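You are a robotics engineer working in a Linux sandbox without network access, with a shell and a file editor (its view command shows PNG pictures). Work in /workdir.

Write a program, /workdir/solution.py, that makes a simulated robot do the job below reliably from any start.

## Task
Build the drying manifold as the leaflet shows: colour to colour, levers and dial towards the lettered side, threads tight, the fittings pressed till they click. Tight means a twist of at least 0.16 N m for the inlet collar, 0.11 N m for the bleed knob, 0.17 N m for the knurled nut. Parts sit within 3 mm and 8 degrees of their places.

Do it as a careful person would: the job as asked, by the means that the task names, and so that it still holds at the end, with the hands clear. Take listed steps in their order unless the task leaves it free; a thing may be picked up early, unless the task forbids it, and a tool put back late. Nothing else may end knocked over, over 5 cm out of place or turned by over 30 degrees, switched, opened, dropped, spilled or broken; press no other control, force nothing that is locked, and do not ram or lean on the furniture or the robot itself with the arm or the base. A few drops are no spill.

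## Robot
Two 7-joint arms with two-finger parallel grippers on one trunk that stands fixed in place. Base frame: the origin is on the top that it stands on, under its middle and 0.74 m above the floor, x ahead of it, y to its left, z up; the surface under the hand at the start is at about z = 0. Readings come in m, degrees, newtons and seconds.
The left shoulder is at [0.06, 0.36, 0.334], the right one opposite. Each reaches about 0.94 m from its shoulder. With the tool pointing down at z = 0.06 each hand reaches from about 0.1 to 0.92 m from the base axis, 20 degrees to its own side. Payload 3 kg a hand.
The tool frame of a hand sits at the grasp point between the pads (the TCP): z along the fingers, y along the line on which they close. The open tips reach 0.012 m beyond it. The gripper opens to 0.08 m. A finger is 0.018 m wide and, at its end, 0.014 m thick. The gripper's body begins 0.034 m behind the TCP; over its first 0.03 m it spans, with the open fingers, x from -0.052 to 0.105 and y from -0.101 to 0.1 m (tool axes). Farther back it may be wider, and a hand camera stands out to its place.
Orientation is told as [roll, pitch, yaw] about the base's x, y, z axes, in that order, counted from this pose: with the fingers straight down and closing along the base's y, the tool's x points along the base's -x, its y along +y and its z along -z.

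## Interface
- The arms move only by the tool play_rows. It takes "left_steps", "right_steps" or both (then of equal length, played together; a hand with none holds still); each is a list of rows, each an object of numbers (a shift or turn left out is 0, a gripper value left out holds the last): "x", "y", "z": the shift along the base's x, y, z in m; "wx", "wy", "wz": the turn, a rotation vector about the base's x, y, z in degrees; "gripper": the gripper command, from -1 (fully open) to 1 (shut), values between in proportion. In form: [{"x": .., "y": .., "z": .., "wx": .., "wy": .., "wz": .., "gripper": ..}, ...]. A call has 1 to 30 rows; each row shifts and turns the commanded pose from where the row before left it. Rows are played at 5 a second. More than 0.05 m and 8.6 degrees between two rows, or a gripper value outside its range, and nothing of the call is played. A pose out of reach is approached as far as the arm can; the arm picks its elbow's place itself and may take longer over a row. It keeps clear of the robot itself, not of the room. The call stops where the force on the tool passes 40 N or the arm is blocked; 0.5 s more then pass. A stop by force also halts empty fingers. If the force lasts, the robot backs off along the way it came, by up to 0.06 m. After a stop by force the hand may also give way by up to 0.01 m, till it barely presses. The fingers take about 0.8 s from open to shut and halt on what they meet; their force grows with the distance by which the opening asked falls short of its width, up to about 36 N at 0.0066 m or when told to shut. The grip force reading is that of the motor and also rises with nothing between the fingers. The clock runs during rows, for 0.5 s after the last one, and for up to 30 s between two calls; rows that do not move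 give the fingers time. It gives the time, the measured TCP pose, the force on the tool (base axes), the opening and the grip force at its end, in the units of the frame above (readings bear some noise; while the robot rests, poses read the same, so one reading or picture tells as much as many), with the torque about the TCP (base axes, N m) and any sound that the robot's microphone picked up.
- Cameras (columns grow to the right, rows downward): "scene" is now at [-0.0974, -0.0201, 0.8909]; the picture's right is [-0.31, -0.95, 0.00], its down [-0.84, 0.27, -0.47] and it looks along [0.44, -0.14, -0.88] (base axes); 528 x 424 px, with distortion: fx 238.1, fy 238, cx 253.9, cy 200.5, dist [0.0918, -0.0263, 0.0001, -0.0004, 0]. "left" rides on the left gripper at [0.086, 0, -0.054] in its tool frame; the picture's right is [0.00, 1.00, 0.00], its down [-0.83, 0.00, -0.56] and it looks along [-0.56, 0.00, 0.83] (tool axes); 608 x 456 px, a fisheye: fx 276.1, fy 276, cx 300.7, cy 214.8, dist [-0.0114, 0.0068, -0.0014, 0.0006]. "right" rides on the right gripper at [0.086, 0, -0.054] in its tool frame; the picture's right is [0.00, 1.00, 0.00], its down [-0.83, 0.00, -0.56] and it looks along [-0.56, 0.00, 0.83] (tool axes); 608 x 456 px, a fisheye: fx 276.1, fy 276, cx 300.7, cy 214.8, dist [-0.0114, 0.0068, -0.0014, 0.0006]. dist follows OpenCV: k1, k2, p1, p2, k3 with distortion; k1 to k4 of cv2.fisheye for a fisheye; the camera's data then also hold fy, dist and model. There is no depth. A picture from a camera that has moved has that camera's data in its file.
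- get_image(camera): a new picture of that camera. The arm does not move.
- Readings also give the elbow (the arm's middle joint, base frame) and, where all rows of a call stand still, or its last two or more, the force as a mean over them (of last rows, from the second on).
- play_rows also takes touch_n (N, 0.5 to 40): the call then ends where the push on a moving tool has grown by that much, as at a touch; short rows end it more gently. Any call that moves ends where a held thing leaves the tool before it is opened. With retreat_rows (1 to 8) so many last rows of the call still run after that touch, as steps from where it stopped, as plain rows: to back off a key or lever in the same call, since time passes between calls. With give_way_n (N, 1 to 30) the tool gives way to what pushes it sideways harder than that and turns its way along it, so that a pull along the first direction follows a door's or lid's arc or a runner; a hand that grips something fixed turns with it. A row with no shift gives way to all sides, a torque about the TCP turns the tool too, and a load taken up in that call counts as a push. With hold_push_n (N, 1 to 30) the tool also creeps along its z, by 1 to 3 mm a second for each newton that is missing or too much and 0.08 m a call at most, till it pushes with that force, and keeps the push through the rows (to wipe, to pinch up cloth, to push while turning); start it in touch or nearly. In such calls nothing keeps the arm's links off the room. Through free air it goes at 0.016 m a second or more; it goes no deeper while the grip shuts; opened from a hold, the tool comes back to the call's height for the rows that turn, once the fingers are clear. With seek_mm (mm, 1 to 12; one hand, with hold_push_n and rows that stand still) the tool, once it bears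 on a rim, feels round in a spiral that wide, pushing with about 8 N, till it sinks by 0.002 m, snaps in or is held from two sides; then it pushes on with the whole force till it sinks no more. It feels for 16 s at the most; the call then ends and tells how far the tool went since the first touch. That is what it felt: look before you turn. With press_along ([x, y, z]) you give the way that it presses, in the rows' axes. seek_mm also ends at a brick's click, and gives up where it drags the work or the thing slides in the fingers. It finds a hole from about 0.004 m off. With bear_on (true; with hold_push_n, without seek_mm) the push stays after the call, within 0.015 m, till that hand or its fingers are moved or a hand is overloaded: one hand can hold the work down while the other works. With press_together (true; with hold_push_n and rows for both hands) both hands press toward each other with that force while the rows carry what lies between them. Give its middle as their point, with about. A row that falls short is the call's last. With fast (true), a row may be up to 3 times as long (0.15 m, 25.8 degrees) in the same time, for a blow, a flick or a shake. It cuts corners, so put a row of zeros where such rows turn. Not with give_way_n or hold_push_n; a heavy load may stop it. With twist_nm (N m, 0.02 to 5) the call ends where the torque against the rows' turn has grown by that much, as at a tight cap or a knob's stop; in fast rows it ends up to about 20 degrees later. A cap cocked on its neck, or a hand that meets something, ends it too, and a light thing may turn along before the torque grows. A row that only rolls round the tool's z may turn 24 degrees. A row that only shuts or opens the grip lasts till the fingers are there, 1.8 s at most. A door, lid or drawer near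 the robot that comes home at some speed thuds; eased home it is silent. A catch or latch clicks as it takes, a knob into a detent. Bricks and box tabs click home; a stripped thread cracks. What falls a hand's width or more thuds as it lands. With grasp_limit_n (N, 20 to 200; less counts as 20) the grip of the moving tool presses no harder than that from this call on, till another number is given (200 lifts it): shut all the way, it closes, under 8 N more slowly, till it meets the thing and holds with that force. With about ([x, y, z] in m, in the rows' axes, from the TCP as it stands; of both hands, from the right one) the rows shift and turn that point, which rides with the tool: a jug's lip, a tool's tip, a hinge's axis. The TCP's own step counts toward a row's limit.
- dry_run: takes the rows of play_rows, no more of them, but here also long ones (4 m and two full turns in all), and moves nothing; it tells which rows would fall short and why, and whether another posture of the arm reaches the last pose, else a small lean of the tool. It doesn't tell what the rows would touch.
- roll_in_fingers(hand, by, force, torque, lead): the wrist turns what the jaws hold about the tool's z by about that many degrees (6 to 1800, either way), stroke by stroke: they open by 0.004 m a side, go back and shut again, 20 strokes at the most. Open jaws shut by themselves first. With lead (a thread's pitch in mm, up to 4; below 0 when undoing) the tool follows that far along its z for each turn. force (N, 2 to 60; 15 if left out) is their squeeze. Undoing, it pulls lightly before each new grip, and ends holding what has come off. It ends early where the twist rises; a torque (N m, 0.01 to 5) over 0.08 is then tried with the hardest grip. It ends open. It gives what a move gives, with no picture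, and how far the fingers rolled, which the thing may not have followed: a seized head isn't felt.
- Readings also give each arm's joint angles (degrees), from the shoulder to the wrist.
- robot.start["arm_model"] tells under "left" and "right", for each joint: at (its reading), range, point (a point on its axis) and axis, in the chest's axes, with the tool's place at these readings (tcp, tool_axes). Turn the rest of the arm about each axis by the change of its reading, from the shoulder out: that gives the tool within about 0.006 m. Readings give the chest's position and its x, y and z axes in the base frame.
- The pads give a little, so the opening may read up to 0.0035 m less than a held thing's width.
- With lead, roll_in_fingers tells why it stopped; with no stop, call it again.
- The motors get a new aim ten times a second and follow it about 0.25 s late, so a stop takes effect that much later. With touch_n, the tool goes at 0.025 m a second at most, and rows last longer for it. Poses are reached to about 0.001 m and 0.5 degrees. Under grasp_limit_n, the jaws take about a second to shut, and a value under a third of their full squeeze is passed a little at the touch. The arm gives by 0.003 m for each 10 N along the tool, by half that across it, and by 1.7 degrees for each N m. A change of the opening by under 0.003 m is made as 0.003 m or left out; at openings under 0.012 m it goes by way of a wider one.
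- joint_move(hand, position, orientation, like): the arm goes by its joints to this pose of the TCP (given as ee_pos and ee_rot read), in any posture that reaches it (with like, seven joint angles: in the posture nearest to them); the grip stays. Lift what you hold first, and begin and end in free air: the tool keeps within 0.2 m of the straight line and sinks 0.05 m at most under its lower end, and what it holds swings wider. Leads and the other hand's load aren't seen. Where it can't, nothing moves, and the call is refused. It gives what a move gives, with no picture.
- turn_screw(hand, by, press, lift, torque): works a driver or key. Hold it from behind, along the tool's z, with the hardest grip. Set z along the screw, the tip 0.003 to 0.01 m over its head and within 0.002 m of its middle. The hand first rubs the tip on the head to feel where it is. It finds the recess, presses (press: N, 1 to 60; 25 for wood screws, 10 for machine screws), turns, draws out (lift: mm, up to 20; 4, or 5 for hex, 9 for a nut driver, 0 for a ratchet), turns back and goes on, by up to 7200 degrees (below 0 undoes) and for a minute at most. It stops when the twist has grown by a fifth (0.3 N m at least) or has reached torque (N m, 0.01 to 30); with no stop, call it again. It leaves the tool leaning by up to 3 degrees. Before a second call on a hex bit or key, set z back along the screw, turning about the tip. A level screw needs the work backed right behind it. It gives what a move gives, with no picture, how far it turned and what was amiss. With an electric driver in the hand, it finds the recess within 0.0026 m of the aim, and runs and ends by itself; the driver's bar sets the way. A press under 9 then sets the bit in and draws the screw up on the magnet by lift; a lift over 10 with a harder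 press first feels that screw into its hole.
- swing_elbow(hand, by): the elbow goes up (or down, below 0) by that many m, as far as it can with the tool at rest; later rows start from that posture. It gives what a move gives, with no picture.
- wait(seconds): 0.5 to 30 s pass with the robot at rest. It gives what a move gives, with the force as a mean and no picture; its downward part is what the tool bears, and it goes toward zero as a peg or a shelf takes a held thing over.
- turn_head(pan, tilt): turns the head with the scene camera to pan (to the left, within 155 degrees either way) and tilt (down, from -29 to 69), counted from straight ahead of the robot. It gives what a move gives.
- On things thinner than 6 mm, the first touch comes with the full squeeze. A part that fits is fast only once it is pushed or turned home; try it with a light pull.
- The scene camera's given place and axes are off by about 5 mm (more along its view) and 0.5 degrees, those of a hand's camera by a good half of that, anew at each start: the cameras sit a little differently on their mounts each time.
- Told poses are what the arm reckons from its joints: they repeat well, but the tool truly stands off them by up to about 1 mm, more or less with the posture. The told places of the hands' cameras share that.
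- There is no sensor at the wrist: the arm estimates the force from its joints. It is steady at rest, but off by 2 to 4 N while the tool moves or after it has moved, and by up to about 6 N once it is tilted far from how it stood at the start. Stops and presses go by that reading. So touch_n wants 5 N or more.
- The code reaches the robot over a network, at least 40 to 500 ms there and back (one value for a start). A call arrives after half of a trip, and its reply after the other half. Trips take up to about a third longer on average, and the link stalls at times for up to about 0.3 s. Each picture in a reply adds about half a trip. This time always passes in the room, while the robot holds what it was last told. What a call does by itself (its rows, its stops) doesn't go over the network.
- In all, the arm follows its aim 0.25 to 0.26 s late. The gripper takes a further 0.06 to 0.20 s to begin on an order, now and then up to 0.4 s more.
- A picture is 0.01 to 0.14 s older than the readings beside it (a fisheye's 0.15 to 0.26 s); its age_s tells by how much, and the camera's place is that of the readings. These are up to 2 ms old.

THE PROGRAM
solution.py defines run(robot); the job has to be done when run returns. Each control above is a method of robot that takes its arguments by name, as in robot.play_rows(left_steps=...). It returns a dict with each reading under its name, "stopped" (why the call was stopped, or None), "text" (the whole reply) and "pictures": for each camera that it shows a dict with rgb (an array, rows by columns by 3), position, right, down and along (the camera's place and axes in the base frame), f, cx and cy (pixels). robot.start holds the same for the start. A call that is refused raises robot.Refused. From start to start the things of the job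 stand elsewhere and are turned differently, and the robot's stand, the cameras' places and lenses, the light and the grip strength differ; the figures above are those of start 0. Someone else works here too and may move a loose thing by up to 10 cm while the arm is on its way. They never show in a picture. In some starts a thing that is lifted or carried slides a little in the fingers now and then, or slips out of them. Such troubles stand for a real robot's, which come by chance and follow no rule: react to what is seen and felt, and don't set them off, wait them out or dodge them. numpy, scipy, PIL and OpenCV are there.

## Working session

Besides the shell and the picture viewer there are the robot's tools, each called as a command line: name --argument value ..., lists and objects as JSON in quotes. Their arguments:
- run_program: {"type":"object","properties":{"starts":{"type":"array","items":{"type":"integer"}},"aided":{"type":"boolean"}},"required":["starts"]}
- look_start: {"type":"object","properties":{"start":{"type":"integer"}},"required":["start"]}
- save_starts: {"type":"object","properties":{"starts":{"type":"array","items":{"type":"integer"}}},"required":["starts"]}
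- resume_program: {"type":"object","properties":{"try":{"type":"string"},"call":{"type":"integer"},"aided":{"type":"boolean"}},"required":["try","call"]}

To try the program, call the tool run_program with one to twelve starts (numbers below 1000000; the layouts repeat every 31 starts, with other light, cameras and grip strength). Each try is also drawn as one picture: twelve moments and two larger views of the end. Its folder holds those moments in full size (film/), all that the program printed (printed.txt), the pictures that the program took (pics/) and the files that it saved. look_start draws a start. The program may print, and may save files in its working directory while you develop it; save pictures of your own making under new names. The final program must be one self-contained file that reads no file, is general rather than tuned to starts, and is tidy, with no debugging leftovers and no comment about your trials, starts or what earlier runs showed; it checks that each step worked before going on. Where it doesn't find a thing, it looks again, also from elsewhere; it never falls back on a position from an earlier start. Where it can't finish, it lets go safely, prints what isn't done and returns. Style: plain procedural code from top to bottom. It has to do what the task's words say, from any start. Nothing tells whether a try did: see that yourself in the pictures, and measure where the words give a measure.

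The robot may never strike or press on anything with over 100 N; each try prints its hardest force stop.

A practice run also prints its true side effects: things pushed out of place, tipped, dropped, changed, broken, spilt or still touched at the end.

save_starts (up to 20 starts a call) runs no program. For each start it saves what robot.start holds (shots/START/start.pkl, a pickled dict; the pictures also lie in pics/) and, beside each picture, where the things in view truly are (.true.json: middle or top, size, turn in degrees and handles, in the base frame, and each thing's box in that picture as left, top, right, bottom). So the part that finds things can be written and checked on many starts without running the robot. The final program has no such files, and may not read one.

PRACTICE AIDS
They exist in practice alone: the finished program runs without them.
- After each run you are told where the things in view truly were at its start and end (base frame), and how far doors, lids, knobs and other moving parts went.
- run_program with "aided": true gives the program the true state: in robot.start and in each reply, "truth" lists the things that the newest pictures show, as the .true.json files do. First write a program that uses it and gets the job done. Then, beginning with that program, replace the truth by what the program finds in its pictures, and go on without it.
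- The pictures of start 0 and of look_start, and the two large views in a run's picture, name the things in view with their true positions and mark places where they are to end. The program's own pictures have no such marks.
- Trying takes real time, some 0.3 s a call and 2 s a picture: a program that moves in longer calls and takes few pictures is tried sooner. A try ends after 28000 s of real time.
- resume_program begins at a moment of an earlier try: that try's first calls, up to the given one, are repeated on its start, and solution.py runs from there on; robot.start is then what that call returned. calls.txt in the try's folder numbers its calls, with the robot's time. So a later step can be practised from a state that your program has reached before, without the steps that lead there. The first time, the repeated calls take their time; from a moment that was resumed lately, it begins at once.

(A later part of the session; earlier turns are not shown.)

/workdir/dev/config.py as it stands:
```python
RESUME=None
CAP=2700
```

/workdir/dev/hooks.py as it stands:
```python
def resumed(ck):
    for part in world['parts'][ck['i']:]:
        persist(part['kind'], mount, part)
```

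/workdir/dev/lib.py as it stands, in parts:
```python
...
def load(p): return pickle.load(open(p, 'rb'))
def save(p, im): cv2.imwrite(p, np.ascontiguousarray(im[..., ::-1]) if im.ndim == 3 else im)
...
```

```bash
cd /workdir; cat dev/parts/60_plan.py; cat dev/main.py; cat dev/ed.py; cat dev/lg.py
```

```text
# ---------------------------------------------------------------- choosing grips

# How each part is taken near its top and near its foot: the level (mm) that the fingers may reach, and its width there.
GRIPS = {'filter': ((27, 36), (21, 36)), 'collar': ((35, 34), (21, 56)), 'eye': ((40, 16), (34, 38)),
         'nut': ((10, 25), (5.5, 16)), 'knob': ((14, 26), (10, 7)), 'gauge': ((43, 18), (22, 14)),
         'stopper': ((15.5, 20), (11, 11.6)), 'valve': ((30, 20), (11, 11.6)), 'tail': ((28, 12), (21, 17))}
PUSH = 0.035
PAD = np.array([(x, 0, z) for x in (-9, 9) for z in (-6, 12)]) * MM
FLATS = {'valve': [AHEAD], 'gauge': [SIDEWAYS, -SIDEWAYS], 'eye': [SIDEWAYS, -SIDEWAYS]}
SPINS = {'valve': [0], 'gauge': [0], 'eye': [0, 180], 'nut': [90, -90]}


def grip_at(kind, end, rotation):
    """A grip near the top or the foot of a part, with the tool turned like this in the part's frame."""
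    limit, across = np.array(GRIPS[family(kind)][end == 'foot']) * MM
    reach = apply(rotation, PAD)[:, 2]
    lever_hidden = family(kind) == 'valve' and end == 'top' and rotation[0, 0] < 0
    return dict(end=end, width=across, risk=3 * lever_hidden,
                pose=raised(rotation, limit - (reach.max() if end == 'foot' else reach.min())))


def upright(part):
    return abs(part['pose'][2, 2]) > 0.7


def square_grips(part):
    """The grips from above that lie flat against a part."""
    shape, up = SHAPES[part['kind']], part['pose'][2, :3]
    rolls = range(0, 360, 15) if upright(part) else (heading(up), heading(up) + 180)
    if part['kind'] in ('eye', 'gauge'):
        rolls = range(0, 360, 90)
    turns = [turn(UP, roll) @ turn(SIDEWAYS, lean) @ FINGERS_DOWN for roll in rolls for lean in range(-180, 180, 15)]
    grips = [grip_at(part['kind'], end, each) for each in turns if each[:3, 2] @ up < -0.66 for end in ('top', 'foot')]
    return [grip for grip in grips if abs(clearance(placed(hand_shape(grip['width']), grip['pose']), shape)) < 0.8 * MM]


def pinches(part):
    """Grips across a lying part at any angle; it may turn in them, so they serve only to move it."""
    middle = apply(part['pose'], SHAPES[part['kind']][0]['corners'].mean(axis=0))
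    grid = level_grid(middle, 0.07, 0.07, MM)
    footprint = grid[heights(body(part), grid) > 0]
    grips = []
    for yaw, offset in itertools.product(range(0, 360, 15), np.array([0, 4, -4, 9, -9, 16, -16, 24, -24]) * MM):
        axes = tool_down(middle, yaw) @ shift(AHEAD * offset)
        points = apply(inverse(axes), footprint)
        points = points[abs(points[:, 0]) < 10 * MM]
        if len(points) < 80:
            continue
        low, high = points[:, 1].min() - MM / 2, points[:, 1].max() + MM / 2
        first, second = (points[abs(points[:, 1] - end) < 1.5 * MM, 0] for end in (low, high))
        skew = max(0, first.min() - second.max(), second.min() - first.max())
        grips += [dict(end='any', width=high - low, risk=3 + (abs(offset) + skew) / (5 * MM),
                       pose=inverse(part['pose']) @ axes @ shift(SIDEWAYS * (low + high) / 2) @ turn(SIDEWAYS, lean))
                  for lean in range(-45, 46, 15) if high - low < 0.072]
    return grips


def room_at(pose, opening, solid):
    """The room round the open hand at this pose and on its way there; below 0 where it would touch something."""
    shape = hand_shape(opening)
    if clearance(placed(shape, pose), solid) < 0.7 * MM:
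        return -1
    return min(clearance(placed(shape, each), solid) for each in (raised(pose, 8 * MM), backed(pose, 0.025), backed(pose, 0.05)))


def fitted(grip, part, solid):
    """The grip clear of the ground, opened as wide and set as deep as there is room for; or None."""
    pose, shape = part['pose'] @ grip['pose'], body(part)
    if clearance(placed(hand_shape(grip['width'] + 5 * MM), raised(pose, 8 * MM)), solid) < 0:
        return None
    for slack, shallower in np.array([(14, 0), (9, 0), (9, 3), (5, 0), (5, 3), (9, 8.5)]) * MM:
        opening = min(grip['width'] + slack, 0.08)
        tips = apply(pose, corners_of(hand_shape(opening)[:2]))
        lift = max(0, (heights(supports(), tips) + 1.5 * MM - tips[:, 2]).max()) + shallower
        goal = raised(pose, lift)
        deep = lift < 8.6 * MM and (shallower < 4 * MM or corners_of(shape)[:, 2].max() - tips[:, 2].min() > 0.017 and upright(part))
        room = room_at(goal, opening, solid) if deep else -1
        if room > min(3 * MM, slack / 4) and clearance(placed(hand_shape(opening), goal), shape) > 1.5 * MM:
            cost = (22 - min(room / MM, 8) - (slack - shallower) / MM) / 3
            return dict(grip, pose=inverse(part['pose']) @ goal, opening=opening, cost=cost)
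    return None


def takings(part, grips, solid):
    """Those of these grips with which a hand can take a part where it rests, the best first."""
    solid = near(solid, centre(part), 0.25) + TABLE
    strains = {hand: strain(hand, centre(part)) for hand in HANDS}
    queue = sorted((grip['risk'] + angle_between(grip['pose'][:3, 2], -part['pose'][2, :3]) / 12, index, '', grip)
                   for index, grip in enumerate(grips))
    while queue:
        cost, index, hand, grip = heapq.heappop(queue)
        if hand:
            if route(hand, backed(part['pose'] @ grip['pose'], 0.05), [part['pose'] @ grip['pose']]):
                yield hand, grip
            continue
        grip = fitted(grip, part, solid)
        for hand in HANDS if grip else ():
            goal = part['pose'] @ grip['pose']
            total = cost + grip['cost'] + sum(1 + 4 * (other == hand and apart(goal, pose)[1] < 25)
                                              for other, pose in part['tried'] if apart(goal, pose)[0] < 0.025)
            rank = total + 8 * (strains[hand] - min(strains.values())) + (1 + goal[0, 0]) / 4
            if total < 15 and strains[hand] < 0.42:
                heapq.heappush(queue, (rank, index, hand, dict(grip, cost=total)))


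def any_taking(part, solid):
    """The best hand and grip with which to move a part at all, or None."""
    return next(takings(part, square_grips(part) + ([] if upright(part) else pinches(part)), solid), None)


def neighbours(part, within):
    """The loose parts round this one; first those that are near and tall."""
    loose = [other for other in world['parts'] if other is not part and other['pose'] is not None and not other['seater']]
    return sorted((other for other in loose if length(centre(other) - centre(part)) < within),
                  key=lambda other: length(centre(other) - centre(part)) - 2 * centre(other)[2])[:4]


def in_the_way(part):
    """The loose parts that keep the hands from this one."""
    others = neighbours(part, 0.14)
    for count in range(1, len(others) + 1):
        taking = any_taking(part, surroundings(part, *others[:count]))
        if taking:
            goal = part['pose'] @ taking[1]['pose']
            return [other for other in others[:count] if room_at(goal, taking[1]['opening'], body(other)) < 3 * MM]
    return []


def pushes(part, solid):
    """The steps in which a part can slide, each with how near it stays to what stands round it."""
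    shape = body(part)
    axis, grid = np.array([each['corners'].mean(axis=0) for each in shape]), level_grid(centre(part), 0.12, 0.12, 4 * MM)
    above = heights(solid, grid) - corners_of(shape)[:, 2].min()
    walls, tall = grid[above > 4 * MM][:, :2], np.minimum(above[above > 4 * MM], 0.1)
    for way in range(0, 360, 15):
        steps = [turn(UP, way)[:3, 0] * PUSH * share for share in (0.25, 0.5, 0.75, 1)]
        steps = list(itertools.takewhile(lambda step: clearance(placed(shape, shift(0.7 * step + 4 * MM * UP)), fixtures()) > -MM, steps))
        room = [(length((axis + step)[:, None, :2] - walls) - 0.4 * tall).min(initial=0.06) for step in [0] + steps]
        if len(steps) > 1 and room[-1] > room[0] + MM:
            yield -np.mean(room[1:]) / MM, way, length(steps[-1])


def pushing(part):
    """The hand, its pose beside a part and the step with which it pushes the part farthest into the open; or None."""
    shape, solid = body(part), near(surroundings(part), centre(part), 0.25) + TABLE
    corners = np.vstack([corners_of(shape), shape[0]['corners'].mean(axis=0)])
    options = sorted((cost + abs(slant) / 8 + abs(aside) / 4 + abs(lean) / 8, way, far, slant, aside, roll, lean)
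                     for (cost, way, far), slant, aside, roll, lean in itertools.product(
                         pushes(part, solid), (0, 15, -15, 30, -30), (0, 8, -8, 16, -16), range(0, 360, 90), (0, 20, -20)))
    for _, way, far, slant, aside, roll, lean in options:
        step, toward = turn(UP, way)[:3, 0] * far, turn(UP, way + slant)
        start = tool_down(corners[-1] + toward[:3, 1] * aside * MM, way + slant + roll, lean)
        tips = apply(start, corners_of(FINGERS)[corners_of(FINGERS)[:, 2] > 0])
        own, fingers = (apply(inverse(toward), points) for points in (corners, tips))
        beside = np.maximum(fingers[:, 1].min() - own[:, 1], own[:, 1] - fingers[:, 1].max())
        if beside[-1] > 0:
            continue
        back = toward[:3, 0] * (own[beside <= 0, 0].min() - fingers[:, 0].max() - 3.5 * MM)
        floor = heights(supports(), np.vstack([tips + back + step * by for by in (0, 0.5, 1)])).max() + 1.5 * MM
        start = shift(back + UP * (floor - tips[:, 2].min())) @ start
        if (floor < corners[-1, 2] + 3 * MM and room_at(start, 0, solid + shape) > MM
                and all(clearance(placed(hand_shape(0), shift(step * by) @ start), solid) > MM for by in (0.5, 1))):
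            for hand in sorted(HANDS, key=lambda hand: strain(hand, corners[-1])):
                tried = any(other == hand and apart(start, pose)[0] < 8 * MM for other, pose in part['tried'])
                if not tried and route(hand, backed(start, 0.05), [start, shift(step) @ start]):
                    return hand, start, step
    return None


def way_out(part):
    """The part to move first so as to free this one, with the push for it if it is not to be taken."""
    if any_taking(part, surroundings(part)):
        return part, None
    for other in in_the_way(part) + neighbours(part, 0.06):
        if any_taking(other, surroundings(other)):
            return other, None
    racked = upright(part) and on_rack(heights(supports(), centre(part)[None])[0])
    stroke = None if racked else pushing(part)
    if stroke:
        return part, stroke
    for other in neighbours(part, 0.14):
        if any_taking(other, surroundings(other)):
            return other, None
    raise Setback('no hand can get at it')


def squared(kind, hold):
    """A part's pose in the hand; a round part's x axis is laid along the tool's."""
    return hold if family(kind) in FLATS else frame(hold[:3, 3], hold[:3, 2], AHEAD)


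def seating(hand, part, hold):
    """The best turn about its seat for a part held like this, or None."""
    solid = near(surroundings(part), seat_of(part)[:3, 3], 0.25)
    opening = (GRIPS[family(part['kind'])][0][1] + 9) * MM
    options = []
    for spin in SPINS.get(family(part['kind']), range(-180, 180, 15)):
        goal = seat_of(part) @ turn(UP, spin) @ inverse(squared(part['kind'], hold))
        room = room_at(goal, opening, solid)
        if room > MM:
            options.append((goal[0, 0] - min(room / MM, 10), spin, goal))
    return next((spin for _, spin, goal in sorted(options, key=lambda option: option[0])
                 if route(hand, raised(goal, 0.06), [goal @ turn(UP, by) for by in (0, 30, -30)])), None)


def meeting(giver, part, hold):
    """The giving hand's pose and the other hand's grip for handing a part over, or None."""
    kind, gives = part['kind'], inverse(hold)
    solid = surroundings(part) + TABLE
    takes = [grip_at(kind, 'top', frame(0 * UP, -UP, x)) for x in FLATS.get(family(kind), [gives[:3, 1], -gives[:3, 1]])]
    takes = [grip for grip in takes if seating(OTHER[giver], part, inverse(grip['pose'])) is not None and clearance(
        placed(hand_shape(grip['width'] + 0.012), grip['pose']), placed(hand_shape(GRIPS[family(kind)][1][1] * MM), gives)) > MM]
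    pair = frame(gives[:3, 3], gives[:3, 2] + UP, gives[:3, 2] - UP + 0.01 * gives[:3, 0])
    facing = frame(0 * UP, SIDEWAYS * (1 if giver == 'right' else -1), -UP)
    for roll, yaw, ahead, grip in itertools.product((0, 20, -20, 45, -45, 90, -90, 135, -135, 180), (0, 25, -25), (0.38, 0.46), takes):
        pose = shift([ahead, 0, 0.22]) @ turn(UP, yaw) @ turn(SIDEWAYS, roll) @ facing @ inverse(pair)
        give, take = pose @ gives, pose @ grip['pose']
        hands = placed(hand_shape(0.04), give) + placed(hand_shape(0.04), take)
        if (max(give[2, 2], take[2, 2]) < 0.1 and clearance(hands, solid) > 0.02 and route(giver, give, [backed(give, 0.06)])
                and route(OTHER[giver], backed(take, 0.12), [take])):
            return give, grip
    return None


def straight(grip):
    return grip['end'] == 'top' and grip['pose'][2, 2] < -0.999


def by_foot(grip):
    return grip['end'] == 'foot' and grip['pose'][2, 2] > -0.01 and grip['pose'][2, 0] < 0.01


def plan(part):
    """The hand and grip with which a part gets to its seat, straight or by way of the other hand; or None."""
    grips = square_grips(part)
    for hand, grip in itertools.islice(takings(part, filter(straight, grips), surroundings(part)), 8):
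        if seating(hand, part, inverse(grip['pose'])) is not None:
            return hand, grip
    for hand, grip in itertools.islice(takings(part, filter(by_foot, grips), surroundings(part)), 8):
        if meeting(hand, part, inverse(grip['pose'])):
            return hand, grip
    return None


def in_its_turn(part, pose, question):
    """The answer to a question about a part at this pose, once the parts before it are mounted."""
    poses = [other['pose'] for other in world['parts']]
    for other in itertools.takewhile(lambda other: other is not part, world['parts']):
        other['pose'] = seat_of(other)
    part['pose'] = pose
    answer = question(part)
    for other, before in zip(world['parts'], poses):
        other['pose'] = before
    return answer


def easy_to_take(part):
    taking = any_taking(part, surroundings(part))
    return taking is not None and taking[1]['cost'] < 7


def free_spots(part):
    """Level places within both arms' reach, the roomiest first."""
    grid = level_grid(np.array([0.36, 0, 0]), 0.2, 0.3, 5 * MM)
    grid[..., 2] = heights(surroundings(part), grid)
    flat = cv2.morphologyEx(np.float32(grid[..., 2]), cv2.MORPH_GRADIENT, np.ones((3, 3))) < MM
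    room = 5 * MM * cv2.distanceTransform(np.uint8(flat & (grid[..., 2] < BOARD_TOP + MM)), cv2.DIST_L2, 5)
    worth = (np.minimum(room, 0.045) - 0.15 * length(grid - (0.26, 0, 0)) + 0.05) * (room > 0.02)
    for hand in HANDS:
        worth *= length(grid[..., :2] - arms[hand]['points'][0][:2]) > 0.29
    spots = []
    for index in np.argsort(-worth.ravel())[:(worth > 0).sum()]:
        spot = grid.reshape(-1, 3)[index]
        if len(spots) < 20 and all(length(spot - other) > 0.035 for other in spots):
            spots.append(spot)
    return spots


def laydown(hand, part, hold, rotation):
    """A pose, turned like rotation but for its yaw, where this hand can put a part down and it is easy to take again."""
    shape = SHAPES[part['kind']]
    solid = surroundings(part) + TABLE
    opening = min(np.ptp(apply(hold, corners_of(shape))[:, 1]) + 8 * MM, 0.08)
    options = []
    for spot, yaw in itertools.product(free_spots(part), (0, 90, -90, 180, 45, -45, 135, -135)):
        pose = resting(shape, turn(UP, yaw) @ rotation, spot)
        goal = pose @ inverse(hold)
        if (room_at(raised(goal, MM), opening, solid) > 3 * MM and clearance(placed(shape, raised(pose, 0.012)), solid) > 0.01
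                and route(hand, raised(goal, 0.04), [goal], True)):
            chosen = in_its_turn(part, pose, plan)
            options.append((chosen[1]['cost'] if chosen else 99, pose))
            if options[-1][0] < 2 or len(options) == 16:
                break
    return min(options, key=lambda option: option[0], default=(0, None))[1]


# ======== development wrapper
import pickle, time, os, sys
exec(open('/workdir/dev/config.py').read())
np.set_printoptions(suppress=True, linewidth=200, precision=1)
LOG = open('log.txt', 'w', buffering=1); T0 = time.time(); D = dict(n=0, pics=0, truth=[], part=None)
NAMES = {'filter': 'pleated filter', 'collar': 'inlet collar', 'eye': 'hanging eye', 'nut': 'knurled nut', 'knob': 'bleed knob', 'gauge': 'pressure gauge', 'stopper': 'blanking stopper'}
def log(*a): print(*a, file=LOG)
_print = print
def print(*a, **k):
    _print(*a, **k)
    if 'file' not in k:
        log('!!', *a)
        e = sys.exc_info()[1]
        if e is not None and not isinstance(e, Setback):
            import traceback; log(traceback.format_exc())
class Proxy:
    def __init__(s, r): s.r = r; s.start = r.start; s.Refused = r.Refused
    def __getattr__(s, name):
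        def call(**k):
            if time.time() - T0 > CAP: log('CAP'); raise SystemExit
            r = getattr(s.r, name)(**k); D['n'] += 1
            if name == 'get_image': D['truth'] = r.get('truth', []); D['pics'] += 1
            special = {a: b for a, b in k.items() if a not in ('left_steps', 'right_steps', 'touch_n', 'camera')}
            if name == 'dry_run':
                if 'every row is in reach' not in r: log('   dry_run:', r['text'][:150].replace('\n', ' '))
            elif r.get('stopped') or special or r.get('heard'):
                h = k.get('hand') or ('left' if 'left_steps' in k else 'right')
                extra = {a: b for a, b in r.items() if not a.startswith(('left_', 'right_', 'chest', 'head')) and a not in ('t', 'text', 'pictures', 'truth', 'stops so far') and 'joints allow' not in a and not a.startswith('row ') and b is not None}
                log(f"   #{D['n']} {name} {h[0]} {special or ''} {extra} p{np.array(r[h + '_ee_pos']) * 1000} f{r[h + '_ft_force']} m{r[h + '_moment'][2]} w{r[h + '_width'] * 1000:.1f}")
            return r
        return call
def versus(part):
    n = NAMES.get(part['kind'], part['kind'].replace('tail', 'hose tail'))
    pose = tool(part['hand']) @ part['hold'] if part['hand'] else part['pose']
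    ts = [t for t in D['truth'] if t['name'] == n]
    if pose is None: return f'nopose true {[t["centre"] for t in ts]}'
    c = apply(pose, middle_of(SHAPES[part['kind']])); out = f"at {c * 1000} tilt {angle_between(pose[:3, 2], UP):.0f}"
    if not ts: return out
    t = min(ts, key=lambda t: length(c - t['centre']))
    out += f" err {(c - t['centre']) * 1000} true tilt {t['tilt']}"
    if family(part['kind']) in FLATS and t['tilt'] < 20: out += f" yaw {heading(pose[:3, 0]):.0f} true {(t['yaw'] + 90) % 360 - 180}"
    return out
def wrap(name, before=None, after=None):
    f = globals()[name]
    def g(*a, **k):
        if before: before(*a)
        r = f(*a, **k)
        if after: after(r, *a)
        return r
    globals()[name] = g
def checkpoint(tag, part):
    i = [p is part for p in world['parts']].index(True)
    log(f"== {tag} {i} {part['kind']} call {D['n']} t {state['reading']['t']:.0f} real {time.time() - T0:.0f}")
    pickle.dump(dict(world=world, cameras=cameras, arms=arms, n=D['n'], i=i, tag=tag), open(f"ck_{D['n']}.pkl", 'wb'))
def dump(tag, part, views, **more):
    keep = ('rgb', 'told', 'pose', 'hand', 'camera', 'model', 'dist', 'f', 'fy', 'cx', 'cy')
    pickle.dump(dict(views=[{k: v[k] for k in keep} for v in views], world=world, cameras=cameras, i=[p is part for p in world['parts']].index(True),
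                     reading={k: v for k, v in state['reading'].items() if k not in ('pictures', 'truth')}, truth=D['truth'], **more), open(f"{tag}_{D['pics']:03d}.pkl", 'wb'))
wrap('photograph', None, lambda r, c: D.update(view=r))
wrap('mount', lambda p: checkpoint('mount', p))
wrap('survey', None, lambda r: log('survey', [f"{p['kind']} {p.get('score', 0):.2f}" for p in world['parts'] if p.get('score', 0) < 0.55], f"t {state['reading']['t']:.0f} real {time.time() - T0:.0f}"))
wrap('free', lambda p: checkpoint('free', p))
wrap('confirm', lambda p, v, e: dump('confirm', p, v), lambda r, p, v, e: log(f" confirm {p['kind']} pic{D['pics']} n{len(v)} {p.get('score', 0):.2f}", versus(p)))
wrap('take', lambda h, p, g: log(f" take {p['kind']} {h} {g['end']} w{g['width'] * 1000:.0f} o{g['opening'] * 1000:.0f} cost {g.get('cost', 0):.1f} lean {angle_between((p['pose'] @ g['pose'])[:3, 2], -UP):.0f}"),
     lambda r, h, p, g: log(f"  taken pic{D['pics']} w{width(h) * 1000:.1f}"))
wrap('push', lambda p, h, s, st: log(f" push {p['kind']} {h} {s[:3, 3] * 1000} step {st * 1000} lean {angle_between(s[:3, 2], -UP):.0f}"))
wrap('regard', lambda p, v, g: (dump('regard', p, v), log('  regard before', versus(p))), lambda r, p, v, g: log(f"  regard after pic{D['pics']} {r:.2f}", versus(p)))
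wrap('hand_over', None, lambda r, p: log(f"  handed w{width(p['hand']) * 1000:.1f}"))
wrap('enter', None, lambda r, p: log(f"  entered rise {rise(p) * 1000:.1f}"))
wrap('screw', None, lambda r, p: log(f"  screwed {r}"))
wrap('release', lambda p: log(f"  release rise {rise(p) * 1000:.1f}"))
wrap('inspect', None, lambda r, h, p: (dump('inspect', p, [D['view']]), log(f"  inspect pic{D['pics']} {r:.2f} rise {(p['pose'] - seat_of(p))[2, 3] * 1000:.1f}", versus(p))))
wrap('sight_block', None, lambda r, v, s: log('  block', world['block'][:2, 3] * 1000, f"{heading(world['block'][:3, 0]):.1f}", [(t['centre'], t['yaw']) for t in D['truth'] if t['name'] == 'manifold block']))
exec(open('/workdir/dev/hooks.py').read())
_run = run
def run(robot):
    robot = Proxy(robot)
    try:
        if RESUME:
            state['clicks'] = 0; ck = pickle.load(open(RESUME, 'rb')); world.update(ck['world']); cameras.update(ck['cameras']); arms.update(ck['arms'])
            state.update(robot=robot, reading=robot.wait(seconds=0.5)); D['n'] = ck['n'] + 1
            resumed(ck)
        else:
            _run(robot)
    finally:
        log(f"cpu {time.process_time():.0f}")
        log(f"== end call {D['n']} t {state['reading']['t']:.0f} real {time.time() - T0:.0f}")
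P='/workdir/dev/parts/'
def sub(path, a, b, new):
    path=path if path.startswith('/') else P+path
    s=open(path).read(); i=s.index(a); j=s.index(b,i+1) if b else len(s)
    open(path,'w').write(s[:i]+new+s[j:])
def rep(path, a, b, n=1):
    path=path if path.startswith('/') else P+path
    s=open(path).read(); assert s.count(a)>=1, 'not found: '+a[:60]
    assert n!=1 or s.count(a)==1, 'ambiguous: '+a[:60]
    open(path,'w').write(s.replace(a,b))
import sys,re
out=[];dr=0;tw=[]
full='-t' in sys.argv
for l in open(f'/workdir/runs/{sys.argv[1]}/log.txt' if '/' not in sys.argv[1] else sys.argv[1]):
    l=l.rstrip()
    if 'dry_run' in l: dr+=1; continue
    if 'twist_nm' in l and not full:
        m=re.search(r'p\[ *(\S+) +(\S+) +(\S+) *\].* w(\S+)',l); s=re.search(r'row (\d+) \([^)]*\): the (\w+)',l)
        tw.append(f"{float(m[3]):.0f}"+(f"{s[2][0].upper()}{s[1]}" if s else '')+('!w0' if float(m[4])<2 else '')); continue
    if tw: out.append('   tw '+' '.join(tw)); tw=[]
    if dr>3: out.append(f'   ({dr} dry)')
    dr=0
    if l.startswith('  block') and '-b' not in sys.argv: continue
    if 'regard before' in l and '-b' not in sys.argv: continue
    l=re.sub(r",? ?\"(left|right) joints allow a turn about the tool's z of\": (\[[^\]]*\]|'[^']*'|\"[^\"]*\")",'',l)
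    l=re.sub(r"; the commanded pose[^'\"]*(row's line[^'\"]*)?",'',l)
    l=l.replace("the force on the tool changed by as much as was asked","touch").replace("it sank and bears again, or is held from two sides","sank").replace("stopped in row","row").replace("'stopped': ","").replace('play_rows','').replace(" hand)",")")
    l=re.sub(r"'s line, as far along as the tool got",'',l); l=re.sub(r", 'row \d+ \((left|right)\)': [\"'][^\"']*[\"']",'',l); l=re.sub(r", 'stops so far': '[^']*'",'',l)
    l=l.replace("the force on the tool passed its limit at 40 N (the readings are from after the stop)","40N").replace(" (left)","").replace(" (right)","").replace("'hold_push_n': ","hp").replace("'seek_mm': ","seek").replace("{}","").replace(" tool went since the first touch","").replace("true tilt","tt")
    l=re.sub(r"[{}'\"]","",l); l=re.sub(r" +"," ",l).replace("[ ","[").replace(" ]","]"); l=re.sub(r" m-?\d\.\d+ w"," w",l) if not full else l
    out.append(l)
print('\n'.join(out))
```

```bash
cd /workdir; ls runs | tail -30; python dev/lg.py 016_start48 | cut -c1-260 | head -120; cat dev/hooks.py
```

```text
013_start19
013_start20
013_start22
013_start25
013_start27
013_start28
013_start29
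014_start13
014_start22
014_start9
015_start0
015_start1
015_start13
015_start17
015_start19
015_start2
015_start20
015_start29
015_start3
015_start4
015_start6
015_start9
016_start31
016_start33
016_start37
016_start41
016_start48
016_start50
016_start58
016_start59
survey [green valve 0.50] t 89 real 292
 confirm stopper pic19 n2 0.64 at [545.3 110. 9.9] tilt 90 err [-0.7 0. -0.1] tt 90
== free 8 stopper call 46 t 140 real 321
 confirm collar pic21 n2 0.70 at [472.8 104.7 34.] tilt 0 err [-0.2 -0.3 -0.] tt 0
 take collar left top w34 o48 cost 0.0 lean 0
 taken pic22 w32.8
 #69 l row 3: touch p[255. 0.2 56.2] f[0.3, -0.9, 2.1] w32.8
 release rise -40.6
 confirm stopper pic24 n2 0.64 at [545.1 110. 9.9] tilt 90 err [-0.9 -0. -0.1] tt 90
== free 8 stopper call 77 t 211 real 367
 push stopper left [511. 103.9 22.5] step [33.8 9.1 0.] lean 0
 confirm blue valve pic26 n2 0.68 at [543.1 66.8 8.5] tilt 90 err [-0.9 -1.2 -1.5] tt 90
== free 10 blue valve call 90 t 245 real 388
 confirm stopper pic28 n2 0.84 at [570.1 125.1 9.9] tilt 90 err [0.1 0.1 -0.1] tt 90
 take stopper left any w31 o45 cost 4.5 lean 0
 taken pic29 w29.1
 #111 l row 3: touch p[220. 53.1 21.6] f[0.7, 0.2, 2.7] w29.1
 release rise -18.1
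 confirm blue valve pic31 n2 0.69 at [543. 66.9 8.5] tilt 90 err [-1. -1.1 -1.5] tt 90
== free 10 blue valve call 119 t 307 real 429
 push blue valve left [507.5 42.9 24.9] step [17.5 30.3 0.] lean 20
 confirm blue valve pic33 n2 0.75 at [553.3 68.7 8.5] tilt 90 err [-0.7 -0.3 0.5] tt 90
== free 10 blue valve call 132 t 345 real 452
 push blue valve left [516.5 41.9 24.9] step [9.1 33.8 0.] lean 20
 confirm blue valve pic35 n2 0.77 at [554.1 69.5 8.5] tilt 90 err [-0.9 -0.5 0.5] tt 90
== free 10 blue valve call 145 t 379 real 471
 push blue valve right [518. 45.5 24.9] step [17.5 30.3 0.] lean 20
 #152 r row 1: touch p[528.4 62.5 25.2] f[0.8, 0.1, 0.1] w0.0
 #153 r row 1: touch p[529.6 64.1 25.6] f[0.7, 1.5, 0.0] w0.0
 confirm blue valve pic37 n2 0.79 at [558.8 76.9 8.5] tilt 90 err [-0.2 -0.1 0.5] tt 90
 confirm red tail pic39 n2 0.54 at [421. -459.2 16.9] tilt 90 err [-1. 1.8 -0.1] tt 90
== free 13 red tail call 169 t 449 real 506
 take red tail right any w32 o46 cost 8.6 lean 15
!! red tail: the fingers did not close on it
 confirm red tail pic42 n2 0.46 at [418.4 -451.9 17.1] tilt 88 err [-0.6 1.1 0.1] tt 90
== free 13 red tail call 188 t 495 real 534
 confirm green tail pic44 n2 0.63 at [337.7 -420.5 35.] tilt 0
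 take green tail right top w12 o26 cost 1.3 lean 15
 taken pic45 w10.1
 #209 r row 3: touch p[220.2 -54.7 50.7] f[-0.1, 0.7, 0.3] w10.1
 release rise -62.8
 confirm red tail pic47 n2 0.46 at [418.6 -452. 17.1] tilt 88 err [-0.4 1. 0.1] tt 90
== free 13 red tail call 217 t 562 real 577
 confirm gauge pic49 n2 0.73 at [479.2 -466.9 18.1] tilt 90 err [-0.8 1.1 0.1] tt 90
 take gauge right foot w14 o28 cost 0.0 lean 0
 taken pic50 w14.6
 release rise -18.9
 confirm red tail pic52 n2 0.46 nopose true [[0.419, -0.453, 0.017]]
 confirm red tail pic57 n2 0.45 at [418.6 -451.6 17.1] tilt 87 err [-0.4 1.4 0.1] tt 90
== free 13 red tail call 261 t 657 real 637
 confirm knob pic59 n2 0.80 at [466.2 -372.2 22.] tilt 0 err [0.2 0.8 0.] tt 0
 take knob right top w26 o40 cost 0.0 lean 0
 taken pic60 w24.6
 #282 r row 3: touch p[479.7 -69.7 34.9] f[-0.4, 0.2, -0.1] w24.6
 release rise -28.9
 confirm red tail pic62 n2 0.45 nopose true [[0.419, -0.453, 0.017]]
 confirm red tail pic67 n2 0.41 at [418.5 -451.5 17.3] tilt 88 err [-0.5 1.5 0.3] tt 90
== free 13 red tail call 305 t 750 real 691
!! red tail: no hand can get at it
 confirm red tail pic69 n2 0.41 nopose true [[0.419, -0.453, 0.017]]
 confirm red tail pic74 n2 0.44 at [418.5 -451.5 17.3] tilt 87 err [-0.5 1.5 0.3] tt 90
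== free 13 red tail call 330 t 805 real 723
!! red tail: no hand can get at it
 confirm red tail pic76 n2 0.47 at [418.7 -451.8 17.] tilt 89 err [-0.3 1.2 0.] tt 90
== free 13 red tail call 340 t 829 real 738
!! red tail: no hand can get at it
survey [green valve 0.50, red tail 0.47] t 922 real 816
 confirm red tail pic95 n2 0.47 nopose true [[0.419, -0.453, 0.017]]
 confirm red tail pic100 n2 0.45 at [418.7 -451.6 16.6] tilt 87 err [-0.3 1.4 -0.4] tt 90
== free 13 red tail call 401 t 984 real 848
 take red tail right any w34 o48 cost 10.1 lean 15
!! red tail: the fingers did not close on it
 confirm red tail pic103 n2 0.45 nopose true [[0.419, -0.427, 0.018]]
 confirm red tail pic120 n2 0.35 nopose true [[0.419, -0.427, 0.018]]
 confirm red tail pic134 n2 0.33 nopose true [[0.419, -0.427, 0.018]]
 confirm red tail pic148 n2 0.33 nopose true [[0.419, -0.427, 0.018]]
!! red tail: not found
 confirm red tail pic165 n2 0.30 nopose true [[0.419, -0.427, 0.018]]
 confirm red tail pic182 n2 0.31 nopose true [[0.419, -0.427, 0.018]]
 confirm red tail pic196 n2 0.32 nopose true [[0.419, -0.427, 0.018]]
 confirm red tail pic210 n2 0.31 nopose true [[0.419, -0.427, 0.018]]
!! red tail: not found
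 confirm blue tail pic212 n2 0.67 at [462.8 -267.3 17.4] tilt 90 err [-1.2 0.7 -0.6] tt 90
== free 14 blue tail call 688 t 1760 real 1358
 take blue tail right top w12 o26 cost 0.3 lean 0
 taken pic213 w10.4
 #703 r row 2: touch p[288.4 199.6 24.7] f[-1.4, 1.0, 3.3] w10.1
 #704 r row 2: touch p[288.3 199.6 23.5] f[-1.1, -1.5, 4.6] w10.1
 #705 r row 1: touch p[288.3 199.5 23.4] f[-1.1, 0.7, 3.3] w10.1
 release rise -52.6
 confirm yellow tail pic215 n2 0.73 at [430.8 -380. 17.4] tilt 90
== mount 0 filter call 713 t 1815 real 1450
 confirm filter pic217 n2 0.48 at [490.4 -5.9 30.] tilt 0 err [-2.6 -0.9 0.] tt 0
 take filter left top w36 o50 cost 0.0 lean 0
 #722 joint_move r hand: right, position: [0.33, -0.68, 0.33], orientation: [0, 0, -30], like: [-20.0, -25.0, -28.0, 142.0, -13.0, 61.0, -9.0] p[330.3 -680.5 330.] f[-0.1, 0.5, 0.7] w80.1
 taken pic218 w34.7
 regard after pic219 0.26 at [347. -285. 125.2] tilt 0 err [-3. 0. -0.8] tt 0
 #737 l row 1: touch p[348.7 -285.4 96.] f[-0.5, -1.1, 2.2] w34.7
 #738 l hp7 p[349.1 -285.8 95.9] f[-1.1, 0.3, 6.1] w34.7
 #739 l hp8, seek4 row 10: sank, the left: [-0.0033, 0.0005, -0.0238] p[345.7 -285.5 72.2] f[-0.2, -1.2, 3.1] w34.7
 entered rise -0.5
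 release rise -0.5
 inspect pic220 0.24 rise 1.1 at [349. -285.3 55.4] tilt 0 err [1. 0.7 1.4] tt 0
== mount 1 collar call 742 t 1880 real 1496
 confirm collar pic222 n2 0.65 at [254. 0.7 34.] tilt 0 err [-0. 0.7 -0.] tt 0
 take collar left top w34 o48 cost 0.0 lean 0
 taken pic223 w33.0
 regard after pic224 0.44 at [349. -285.5 130.] tilt 0 err [1. 0.5 0.] tt 0
 #765 l row 1: touch p[348. -285.6 102.3] f[-1.7, 0.7, 2.7] w33.0
 #766 l hp7 p[348. -285.7 102.3] f[-4.4, 4.3, 6.9] w33.0
 entered rise 5.5
   tw 102 100 100 100T12 100 99 98 98 97 97 96 96 96 96 97 96T2 97 96T2 97T5 96T2 96T16 96!w0 96 96!w0 96 96!w0 96 96!w0 96 96!w0 96 96!w0 96 96T5!w0
 screwed True
 release rise -1.0
 inspect pic225 0.48 rise -2.3 at [320.8 -283.7 72.] tilt 0 err [0.8 0.3 -2.] tt 0
== mount 2 eye call 844 t 2224 real 1798
 confirm eye pic227 n2 0.74 at [242.2 -463. 37.3] tilt 0 err [0.2 1. 0.3] tt 0 yaw 135 true 135.0
== free 2 eye call 851 t 2242 real 1809
 take eye right foot w38 o52 cost 2.5 lean 30
 taken pic228 w37.8
def resumed(ck):
    for part in world['parts'][ck['i']:]:
        persist(part['kind'], mount, part)
```

View /workdir/start0/pics/000_scene.png

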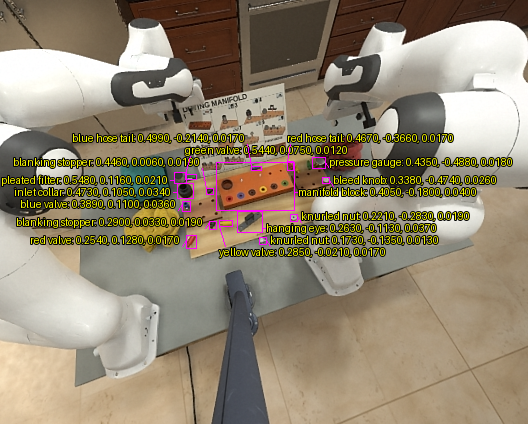

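```bash
cd /workdir; grep -h "roll_in" runs/014_start9/log.txt | cut -c1-700 | head -14; echo; grep -il "roll" runs/00[89]*/printed.txt; grep -h -i "roll" runs/009*/printed.txt | cut -c1-500 | head -20; cat dev/exp1.py
```

```text
   #197 roll_in_fingers l {'hand': 'left', 'by': 1800, 'force': 20, 'torque': 0.3, 'lead': 2} {'fingers rolled': 1180.0, 'strokes': 7} p[432.8 -57.8  96.5] f[-1.5, 0.8, -1.0] w51.7
   #198 roll_in_fingers l {'hand': 'left', 'by': 1800, 'force': 20, 'torque': 0.3, 'lead': 2} {'stopped': 'the twist at the wrist rose to the torque asked for', 'fingers rolled': 111.0, 'strokes': 3} p[432.7 -57.8  95.7] f[-1.4, -0.4, 0.7] w50.0
   #360 roll_in_fingers l {'hand': 'left', 'by': 60, 'force': 20, 'torque': 0.3, 'lead': 1} {'fingers rolled': 60.0, 'strokes': 1} p[ 434.4 -118.2   83.1] f[-1.3, 1.4, 1.4] w37.7
   #362 roll_in_fingers l {'hand': 'left', 'by': 60, 'force': 20, 'torque': 0.3, 'lead': 1} {'fingers rolled': 60.0, 'strokes': 1} p[ 434.  -117.7   82.4] f[-0.8, 2.6, 0.5] w37.7
   #364 roll_in_fingers l {'hand': 'left', 'by': 60, 'force': 20, 'torque': 0.3, 'lead': 1} {'fingers rolled': 60.0, 'strokes': 1} p[ 434.8 -118.3   83. ] f[-1.1, 2.8, 0.5] w37.7
   #366 roll_in_fingers l {'hand': 'left', 'by': 60, 'force': 20, 'torque': 0.3, 'lead': 1} {'fingers rolled': 60.0, 'strokes': 1} p[ 434.3 -118.1   82.1] f[1.0, 4.0, 0.5] w37.7
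   #368 roll_in_fingers l {'hand': 'left', 'by': 60, 'force': 20, 'torque': 0.3, 'lead': 1} {'fingers rolled': 60.0, 'strokes': 1} p[ 434.7 -118.4   82.2] f[-0.7, 2.0, 0.3] w37.7
   #370 roll_in_fingers l {'hand': 'left', 'by': 60, 'force': 20, 'torque': 0.3, 'lead': 1} {'fingers rolled': 60.0, 'strokes': 1} p[ 434.3 -118.2   81.8] f[-1.0, 2.8, 0.0] w37.7
   #372 roll_in_fingers l {'hand': 'left', 'by': 60, 'force': 20, 'torque': 0.3, 'lead': 1} {'fingers rolled': 60.0, 'strokes': 1} p[ 434.5 -118.2   82.1] f[-0.1, 1.0, 0.5] w37.7
   #374 roll_in_fingers l {'hand': 'left', 'by': 60, 'force': 20, 'torque': 0.3, 'lead': 1} {'fingers rolled': 60.0, 'strokes': 1} p[ 434.7 -117.9   81.3] f[-0.5, 2.5, 1.8] w37.7
   #376 roll_in_fingers l {'hand': 'left', 'by': 60, 'force': 20, 'torque': 0.3, 'lead': 1} {'fingers rolled': 60.0, 'strokes': 2} p[ 433.3 -119.8   82.3] f[-2.4, -0.5, 1.0] w37.4
   #378 roll_in_fingers l {'hand': 'left', 'by': 60, 'force': 20, 'torque': 0.3, 'lead': 1} {'fingers rolled': 60.0, 'strokes': 1} p[ 434.4 -118.1   81.8] f[0.2, 3.4, 0.3] w38.1
   #380 roll_in_fingers l {'hand': 'left', 'by': 60, 'force': 20, 'torque': 0.3, 'lead': 1} {'fingers rolled': 60.0, 'strokes': 1} p[ 433.8 -118.1   81.3] f[0.5, 4.3, 0.1] w37.7
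   #382 roll_in_fingers l {'hand': 'left', 'by': 60, 'force': 20, 'torque': 0.3, 'lead': 1} {'fingers rolled': 60.0, 'strokes': 1} p[ 433.2 -118.2   81.3] f[0.1, 4.1, 0.0] w37.7

runs/008_start3/printed.txt
runs/009_start3/printed.txt
roll right [0.4327, -0.3071, 0.0649] [0.2, 0.9, -40.4] F [-1.1, 0.6, -1.1] M [0.11, -0.22, -0.09] w 0.04 0.0 {'stops so far': '1, the hardest at 40 N', 'fingers rolled': 1000.0, 'strokes': 7}
roll right [0.4329, -0.3075, 0.0642] [1.0, 0.3, 22.1] F [-0.1, 1.0, -1.9] M [-0.01, -0.15, -0.17] w 0.0389 0.1 {'stopped': 'the twist at the wrist rose to the torque asked for', 'stops so far': '1, the hardest at 40 N', 'fingers rolled': 105.0, 'strokes': 4}
exec(open('/workdir/dev/main.py').read().split("_run = run")[0])
def which(start):
    for k in range(31):
        s = pickle.load(open(f'/workdir/shots/{k}/start.pkl', 'rb'))
        if np.allclose(s['left_ee_pos'], start['left_ee_pos'], atol=3e-4) and np.allclose(s['right_ee_pos'], start['right_ee_pos'], atol=3e-4): return k
def from_cache(k):
    c = pickle.load(open(f'/workdir/dev/cache/{k}.pkl', 'rb')); cameras.update(c['cameras'])
    w = pickle.load(open(f'/workdir/dev/cache/w{k}.pkl', 'rb')); world.update(w); world['parts'] = kit()
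    for p, o in zip(world['parts'], w['parts']): p['pose'] = o['pose']
def run(robot):
    robot = Proxy(robot); k = which(robot.start); log('layout', k)
    state.update(robot=robot, reading=robot.start); read_arms(robot.start); world['parts'] = kit()
    for hand in HANDS:
        move(hand, [raised(tool(hand), max(0, 0.33 - tool(hand)[2, 3]))]); park(hand)
    log('parked', joints('left'), joints('right'))
    from_cache(k)
    P = world['parts']
    if k in (9, 13):
        for i in ((2, 3, 5) if k == 9 else (0, 1, 2, 3)): persist(P[i]['kind'], mount, P[i])
        log('== end', time.time() - T0, state['reading']['t'])
    elif k in (1, 2, 4):
        rng = np.random.default_rng(k); out = []
        while time.time() - T0 < 400:
            hand = HANDS[len(out) % 2]; s = 1 if hand == 'left' else -1
            pos = [rng.uniform(0.08, 0.4), s * rng.uniform(-0.5, 0.5), 0.02]
            goal = tool_down(pos, rng.uniform(0, 360), rng.choice([0, 0, 0, 15, -15, 30, -30, 45, -45]))
            path = route(hand, backed(goal, 0.05), [goal])
            if path:
                path = path + [goal]
                r = robot.r.dry_run(**{hand + '_steps': [row_of(*gap(a, b)) for a, b in zip([tool(hand)] + path, path)]})
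                out.append((hand, path, r['text']))
        pickle.dump(dict(out=out, start=robot.start, reading=state['reading']), open('reach.pkl', 'wb'))
    else:
        names = {0: ['green valve'], 3: ['stopper'], 6: ['stopper', 'yellow tail'], 19: ['red tail', 'green tail'], 20: ['blue tail'], 29: ['blue valve'], 17: ['blue valve', 'stopper']}[k]
        for n in names:
            p = max((q for q in P if q['kind'] == n), key=lambda q: centre(q)[0])
            for _ in range(3):
                if time.time() - T0 > 450: break
                try:
                    locate(p); t = any_taking(p, surroundings(p)); log(n, 'taking', t and t[1]['cost'])
                    if t and t[1]['cost'] < 6: break
                    h, s, st = dragging(p); log('drag', h, s[:3, 3] * 1000, 'yaw', heading(s[:3, 0]), 'lean', angle_between(s[:3, 2], -UP), 'step', st * 1000)
                    drag(p); park(h)
                except Setback as e: log('!!', e)
```

```bash
cd /workdir; python dev/lg.py 016_start48 | cut -c1-330 | sed -n 120,200p; ls runs/016_start48 | grep -v -E "pkl$"; tail -30 runs/016_start48/printed.txt | cut -c1-300
```

```text
 taken pic228 w37.8
 release rise -40.0
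 confirm eye pic230 n2 0.74 at [220.5 1. 38.1] tilt 1 err [-0.5 1. 1.1] tt 0 yaw 135 true -45.0
 take eye right top w16 o30 cost 0.1 lean 1
 taken pic231 w15.4
 regard after pic232 0.63 at [328.2 -179.9 132.8] tilt 0 err [-0.8 1.1 0.8] tt 0 yaw 177 true -4.0
 #889 r row 3: touch p[328.1 -179.2 101.9] f[-1.3, 0.6, 0.3] w15.4
 #890 r hp7 p[328.2 -179.1 101.9] f[-3.3, 0.6, 4.1] w15.4
 entered rise 0.5
 release rise 0.5
 inspect pic233 0.64 rise 0.2 at [328. -179.3 77.5] tilt 0 err [-1. 1.7 0.5] tt 0 yaw 176 true -5.0
== mount 3 nut call 893 t 2335 real 1876
 confirm nut pic235 n2 0.80 at [239.9 -134. 18.6] tilt 0 err [-1.1 0. -0.4] tt 0
 take nut left top w25 o39 cost 0.0 lean 0
 taken pic236 w24.1
 regard after pic237 0.75 at [324.3 -220.8 113.7] tilt 0 err [0.3 0.2 -0.3] tt 0
 #917 l row 1: touch p[324.7 -222.2 89.9] f[0.9, -1.8, 1.3] w24.1
 #918 l hp7 p[324.6 -221.4 82.8] f[1.7, 0.4, 2.0] w24.1
 #919 l hp7 p[324.6 -221.5 82.7] f[1.5, 3.8, 5.1] w24.1
 entered rise 7.9
   tw 83 80 81T8 80 80 79 80 80T6 79 79 78 77 78 77 76 77T12 76 76 75 75T13 75 74T5 74 75T7 75 75T6
 screwed True
 release rise -0.2
 inspect pic238 0.46 rise 1.2 at [323.6 -222.5 64.] tilt 0 err [-0.4 -0.5 0.] tt 0
== mount 4 nut call 968 t 2606 real 2179
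 #973 joint_move l hand: left, position: [0.33, 0.68, 0.33], orientation: [0, 0, 30], like: [-20.0, -25.0, -28.0, 142.0, -13.0, 61.0, -9.0] p[329.7 680.1 329.8] f[0.2, -1.5, 0.6] w79.5
 confirm nut pic240 n2 0.79 at [135.4 -118.3 9.6] tilt 0 err [-0.6 -0.3 -0.4] tt 0
 take nut left top w25 o39 cost 0.0 lean 0
 taken pic241 w23.8
 regard after pic242 0.69 at [329.8 -138.8 114.9] tilt 0 err [-0.2 2.2 0.9] tt 0
 #994 l row 1: touch p[330.9 -138. 89.4] f[-1.3, -1.7, 0.0] w23.5
 #995 l hp7 p[330.9 -137.4 82.4] f[-1.3, 2.7, 6.3] w23.5
 #996 l hp7 p[330.9 -137.4 82.4] f[-1.2, 2.5, 6.3] w23.5
 entered rise 8.4
   tw 82 79 80 78 79T9 78 78 78T6 78 77 78T6 78 78T6 78T16
 screwed True
 release rise 4.0
 inspect pic243 0.81 rise 4.2 at [331.2 -138.5 67.] tilt 0 err [0.2 -0.5 -1.] tt 0
== mount 5 knob call 1024 t 2773 real 2354
 confirm knob pic245 n2 0.76 at [476.6 -75.4 21.8] tilt 0 err [-0.4 0.6 -0.2] tt 0
 take knob right top w26 o40 cost 0.0 lean 0
 taken pic246 w24.6
 regard after pic247 0.23 at [338.1 -48.5 118.4] tilt 0 err [-0.9 -0.5 0.4] tt 0
 #1046 r row 1: touch p[340.3 -48.1 74.7] f[-1.3, 0.6, 0.1] w24.6
 #1047 r hp7 p[338.6 -46.9 72.3] f[-4.1, -0.8, 7.4] w24.6
 entered rise 9.2
   tw 72 69 69 68 68 67 67 66 65 65 65 63 63 62 63 63 63T2 63 63T2 63 63T2 63 63T2 63 63T2 63
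CAP
cpu 332
== end call 1094 t 3025 real 2718
calls.txt
film
film.png
log.txt
pics
printed.txt
solution.py
red tail: the fingers did not close on it
red tail: no hand can get at it
red tail: no hand can get at it
red tail: no hand can get at it
red tail: the fingers did not close on it
red tail: not found
red tail: not found
```

```bash
cd /workdir; ls runs/016_start48/pics | head -5; cat dev/lib.py; python - <<'E'
import pickle,numpy as np,glob
from PIL import Image
ims=[]
for f in ['runs/016_start48/confirm_039.pkl','runs/016_start48/confirm_103.pkl']:
    d=pickle.load(open(f,'rb'))
    ims.append(np.hstack([v['rgb'] for v in d['views'][:2]]))
Image.fromarray(np.vstack(ims)).save('/tmp/a.png')
E
```

```text
000_left.json
000_left.png
000_right.json
000_right.png
000_scene.json
import glob, pickle, sys, os, re, time
for _f in sorted(glob.glob('/workdir/dev/parts/*.py')):
    exec(compile(open(_f).read(), _f, 'exec'))
def surveys():
    out = {}
    for f in sorted(glob.glob('/workdir/runs/*/survey.pkl')):
        if '/010_' in f: continue
        out[int(re.search(r'start(\d+)', f).group(1))] = f
    return dict(sorted(out.items()))
def load(p): return pickle.load(open(p, 'rb'))
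def save(p, im): cv2.imwrite(p, np.ascontiguousarray(im[..., ::-1]) if im.ndim == 3 else im)
def tile(ims, cols):
    h = max(i.shape[0] for i in ims); w = max(i.shape[1] for i in ims)
    out = np.zeros((h * ((len(ims) + cols - 1) // cols), w * cols, 3), np.uint8)
    for k, i in enumerate(ims):
        out[(k // cols) * h:(k // cols) * h + i.shape[0], (k % cols) * w:(k % cols) * w + i.shape[1]] = i if i.ndim == 3 else i[..., None]
    return out
def crop(view, centre, half, zoom, image=None):
    c = project(view, np.array(centre, float))
    M = np.array([[zoom, 0, (half - c[0]) * zoom], [0, zoom, (half - c[1]) * zoom]])
    return cv2.warpAffine(view['rgb'] if image is None else image, M, (int(2 * half * zoom),) * 2, flags=cv2.INTER_CUBIC), M
def label(im, text):
    cv2.putText(im, text, (2, 11), 0, 0.4, (0, 0, 0), 3); cv2.putText(im, text, (2, 11), 0, 0.4, (255, 255, 0), 1); return im
def draw(im, M, view, shape, pose, colour=(0, 255, 0), screens=()):
    _, px, n, p, _ = marks(shape, pose, view, screens, size_of(shape) / 25)
    for q in px @ M[:, :2].T + M[:, 2]: cv2.circle(im, tuple(np.int32(q * 16)), 10, colour, -1, cv2.LINE_AA, 4)
    return im
def fresh(d):
    for c in cameras.values(): c['mount'] = np.zeros(6); c['gains'] = np.ones(3, np.float32)
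    world.update(cloths=[], parts=[], misses=[])
    for v in d['views']:
        if 'hand' not in v: v['hand'] = placed(hand_shape(v['opening'])[:3], v['tool']) if v['camera'] in HANDS else []
        develop(v)
    state['reading'] = d['start']; read_arms(d['start'])
np.set_printoptions(suppress=True, linewidth=200, precision=2)
def cached(k):
    d = load(surveys()[k]); fresh(d); c = load(f'/workdir/dev/cache/{k}.pkl')
    cameras.update(c['cameras']); world.update(block=c['block'], board=c['board'])
    for v in d['views']: develop(v)
    return d
KINDS = ['filter', 'collar', 'eye', 'nut', 'nut', 'knob', 'gauge', 'stopper', 'stopper'] + [c + ' valve' for c in COLOURS] + [c + ' tail' for c in COLOURS]
NAMES = {'filter': 'pleated filter', 'collar': 'inlet collar', 'eye': 'hanging eye', 'nut': 'knurled nut', 'knob': 'bleed knob', 'gauge': 'pressure gauge', 'stopper': 'blanking stopper'}
def true_of(part, truth):
    n = NAMES.get(part['kind'], part['kind'].replace('tail', 'hose tail'))
    ts = [t for t in truth if t['name'] == n]
    if not ts: return None
    return ts[0] if part['pose'] is None else min(ts, key=lambda t: np.linalg.norm(centre(part) - t['centre']))
```

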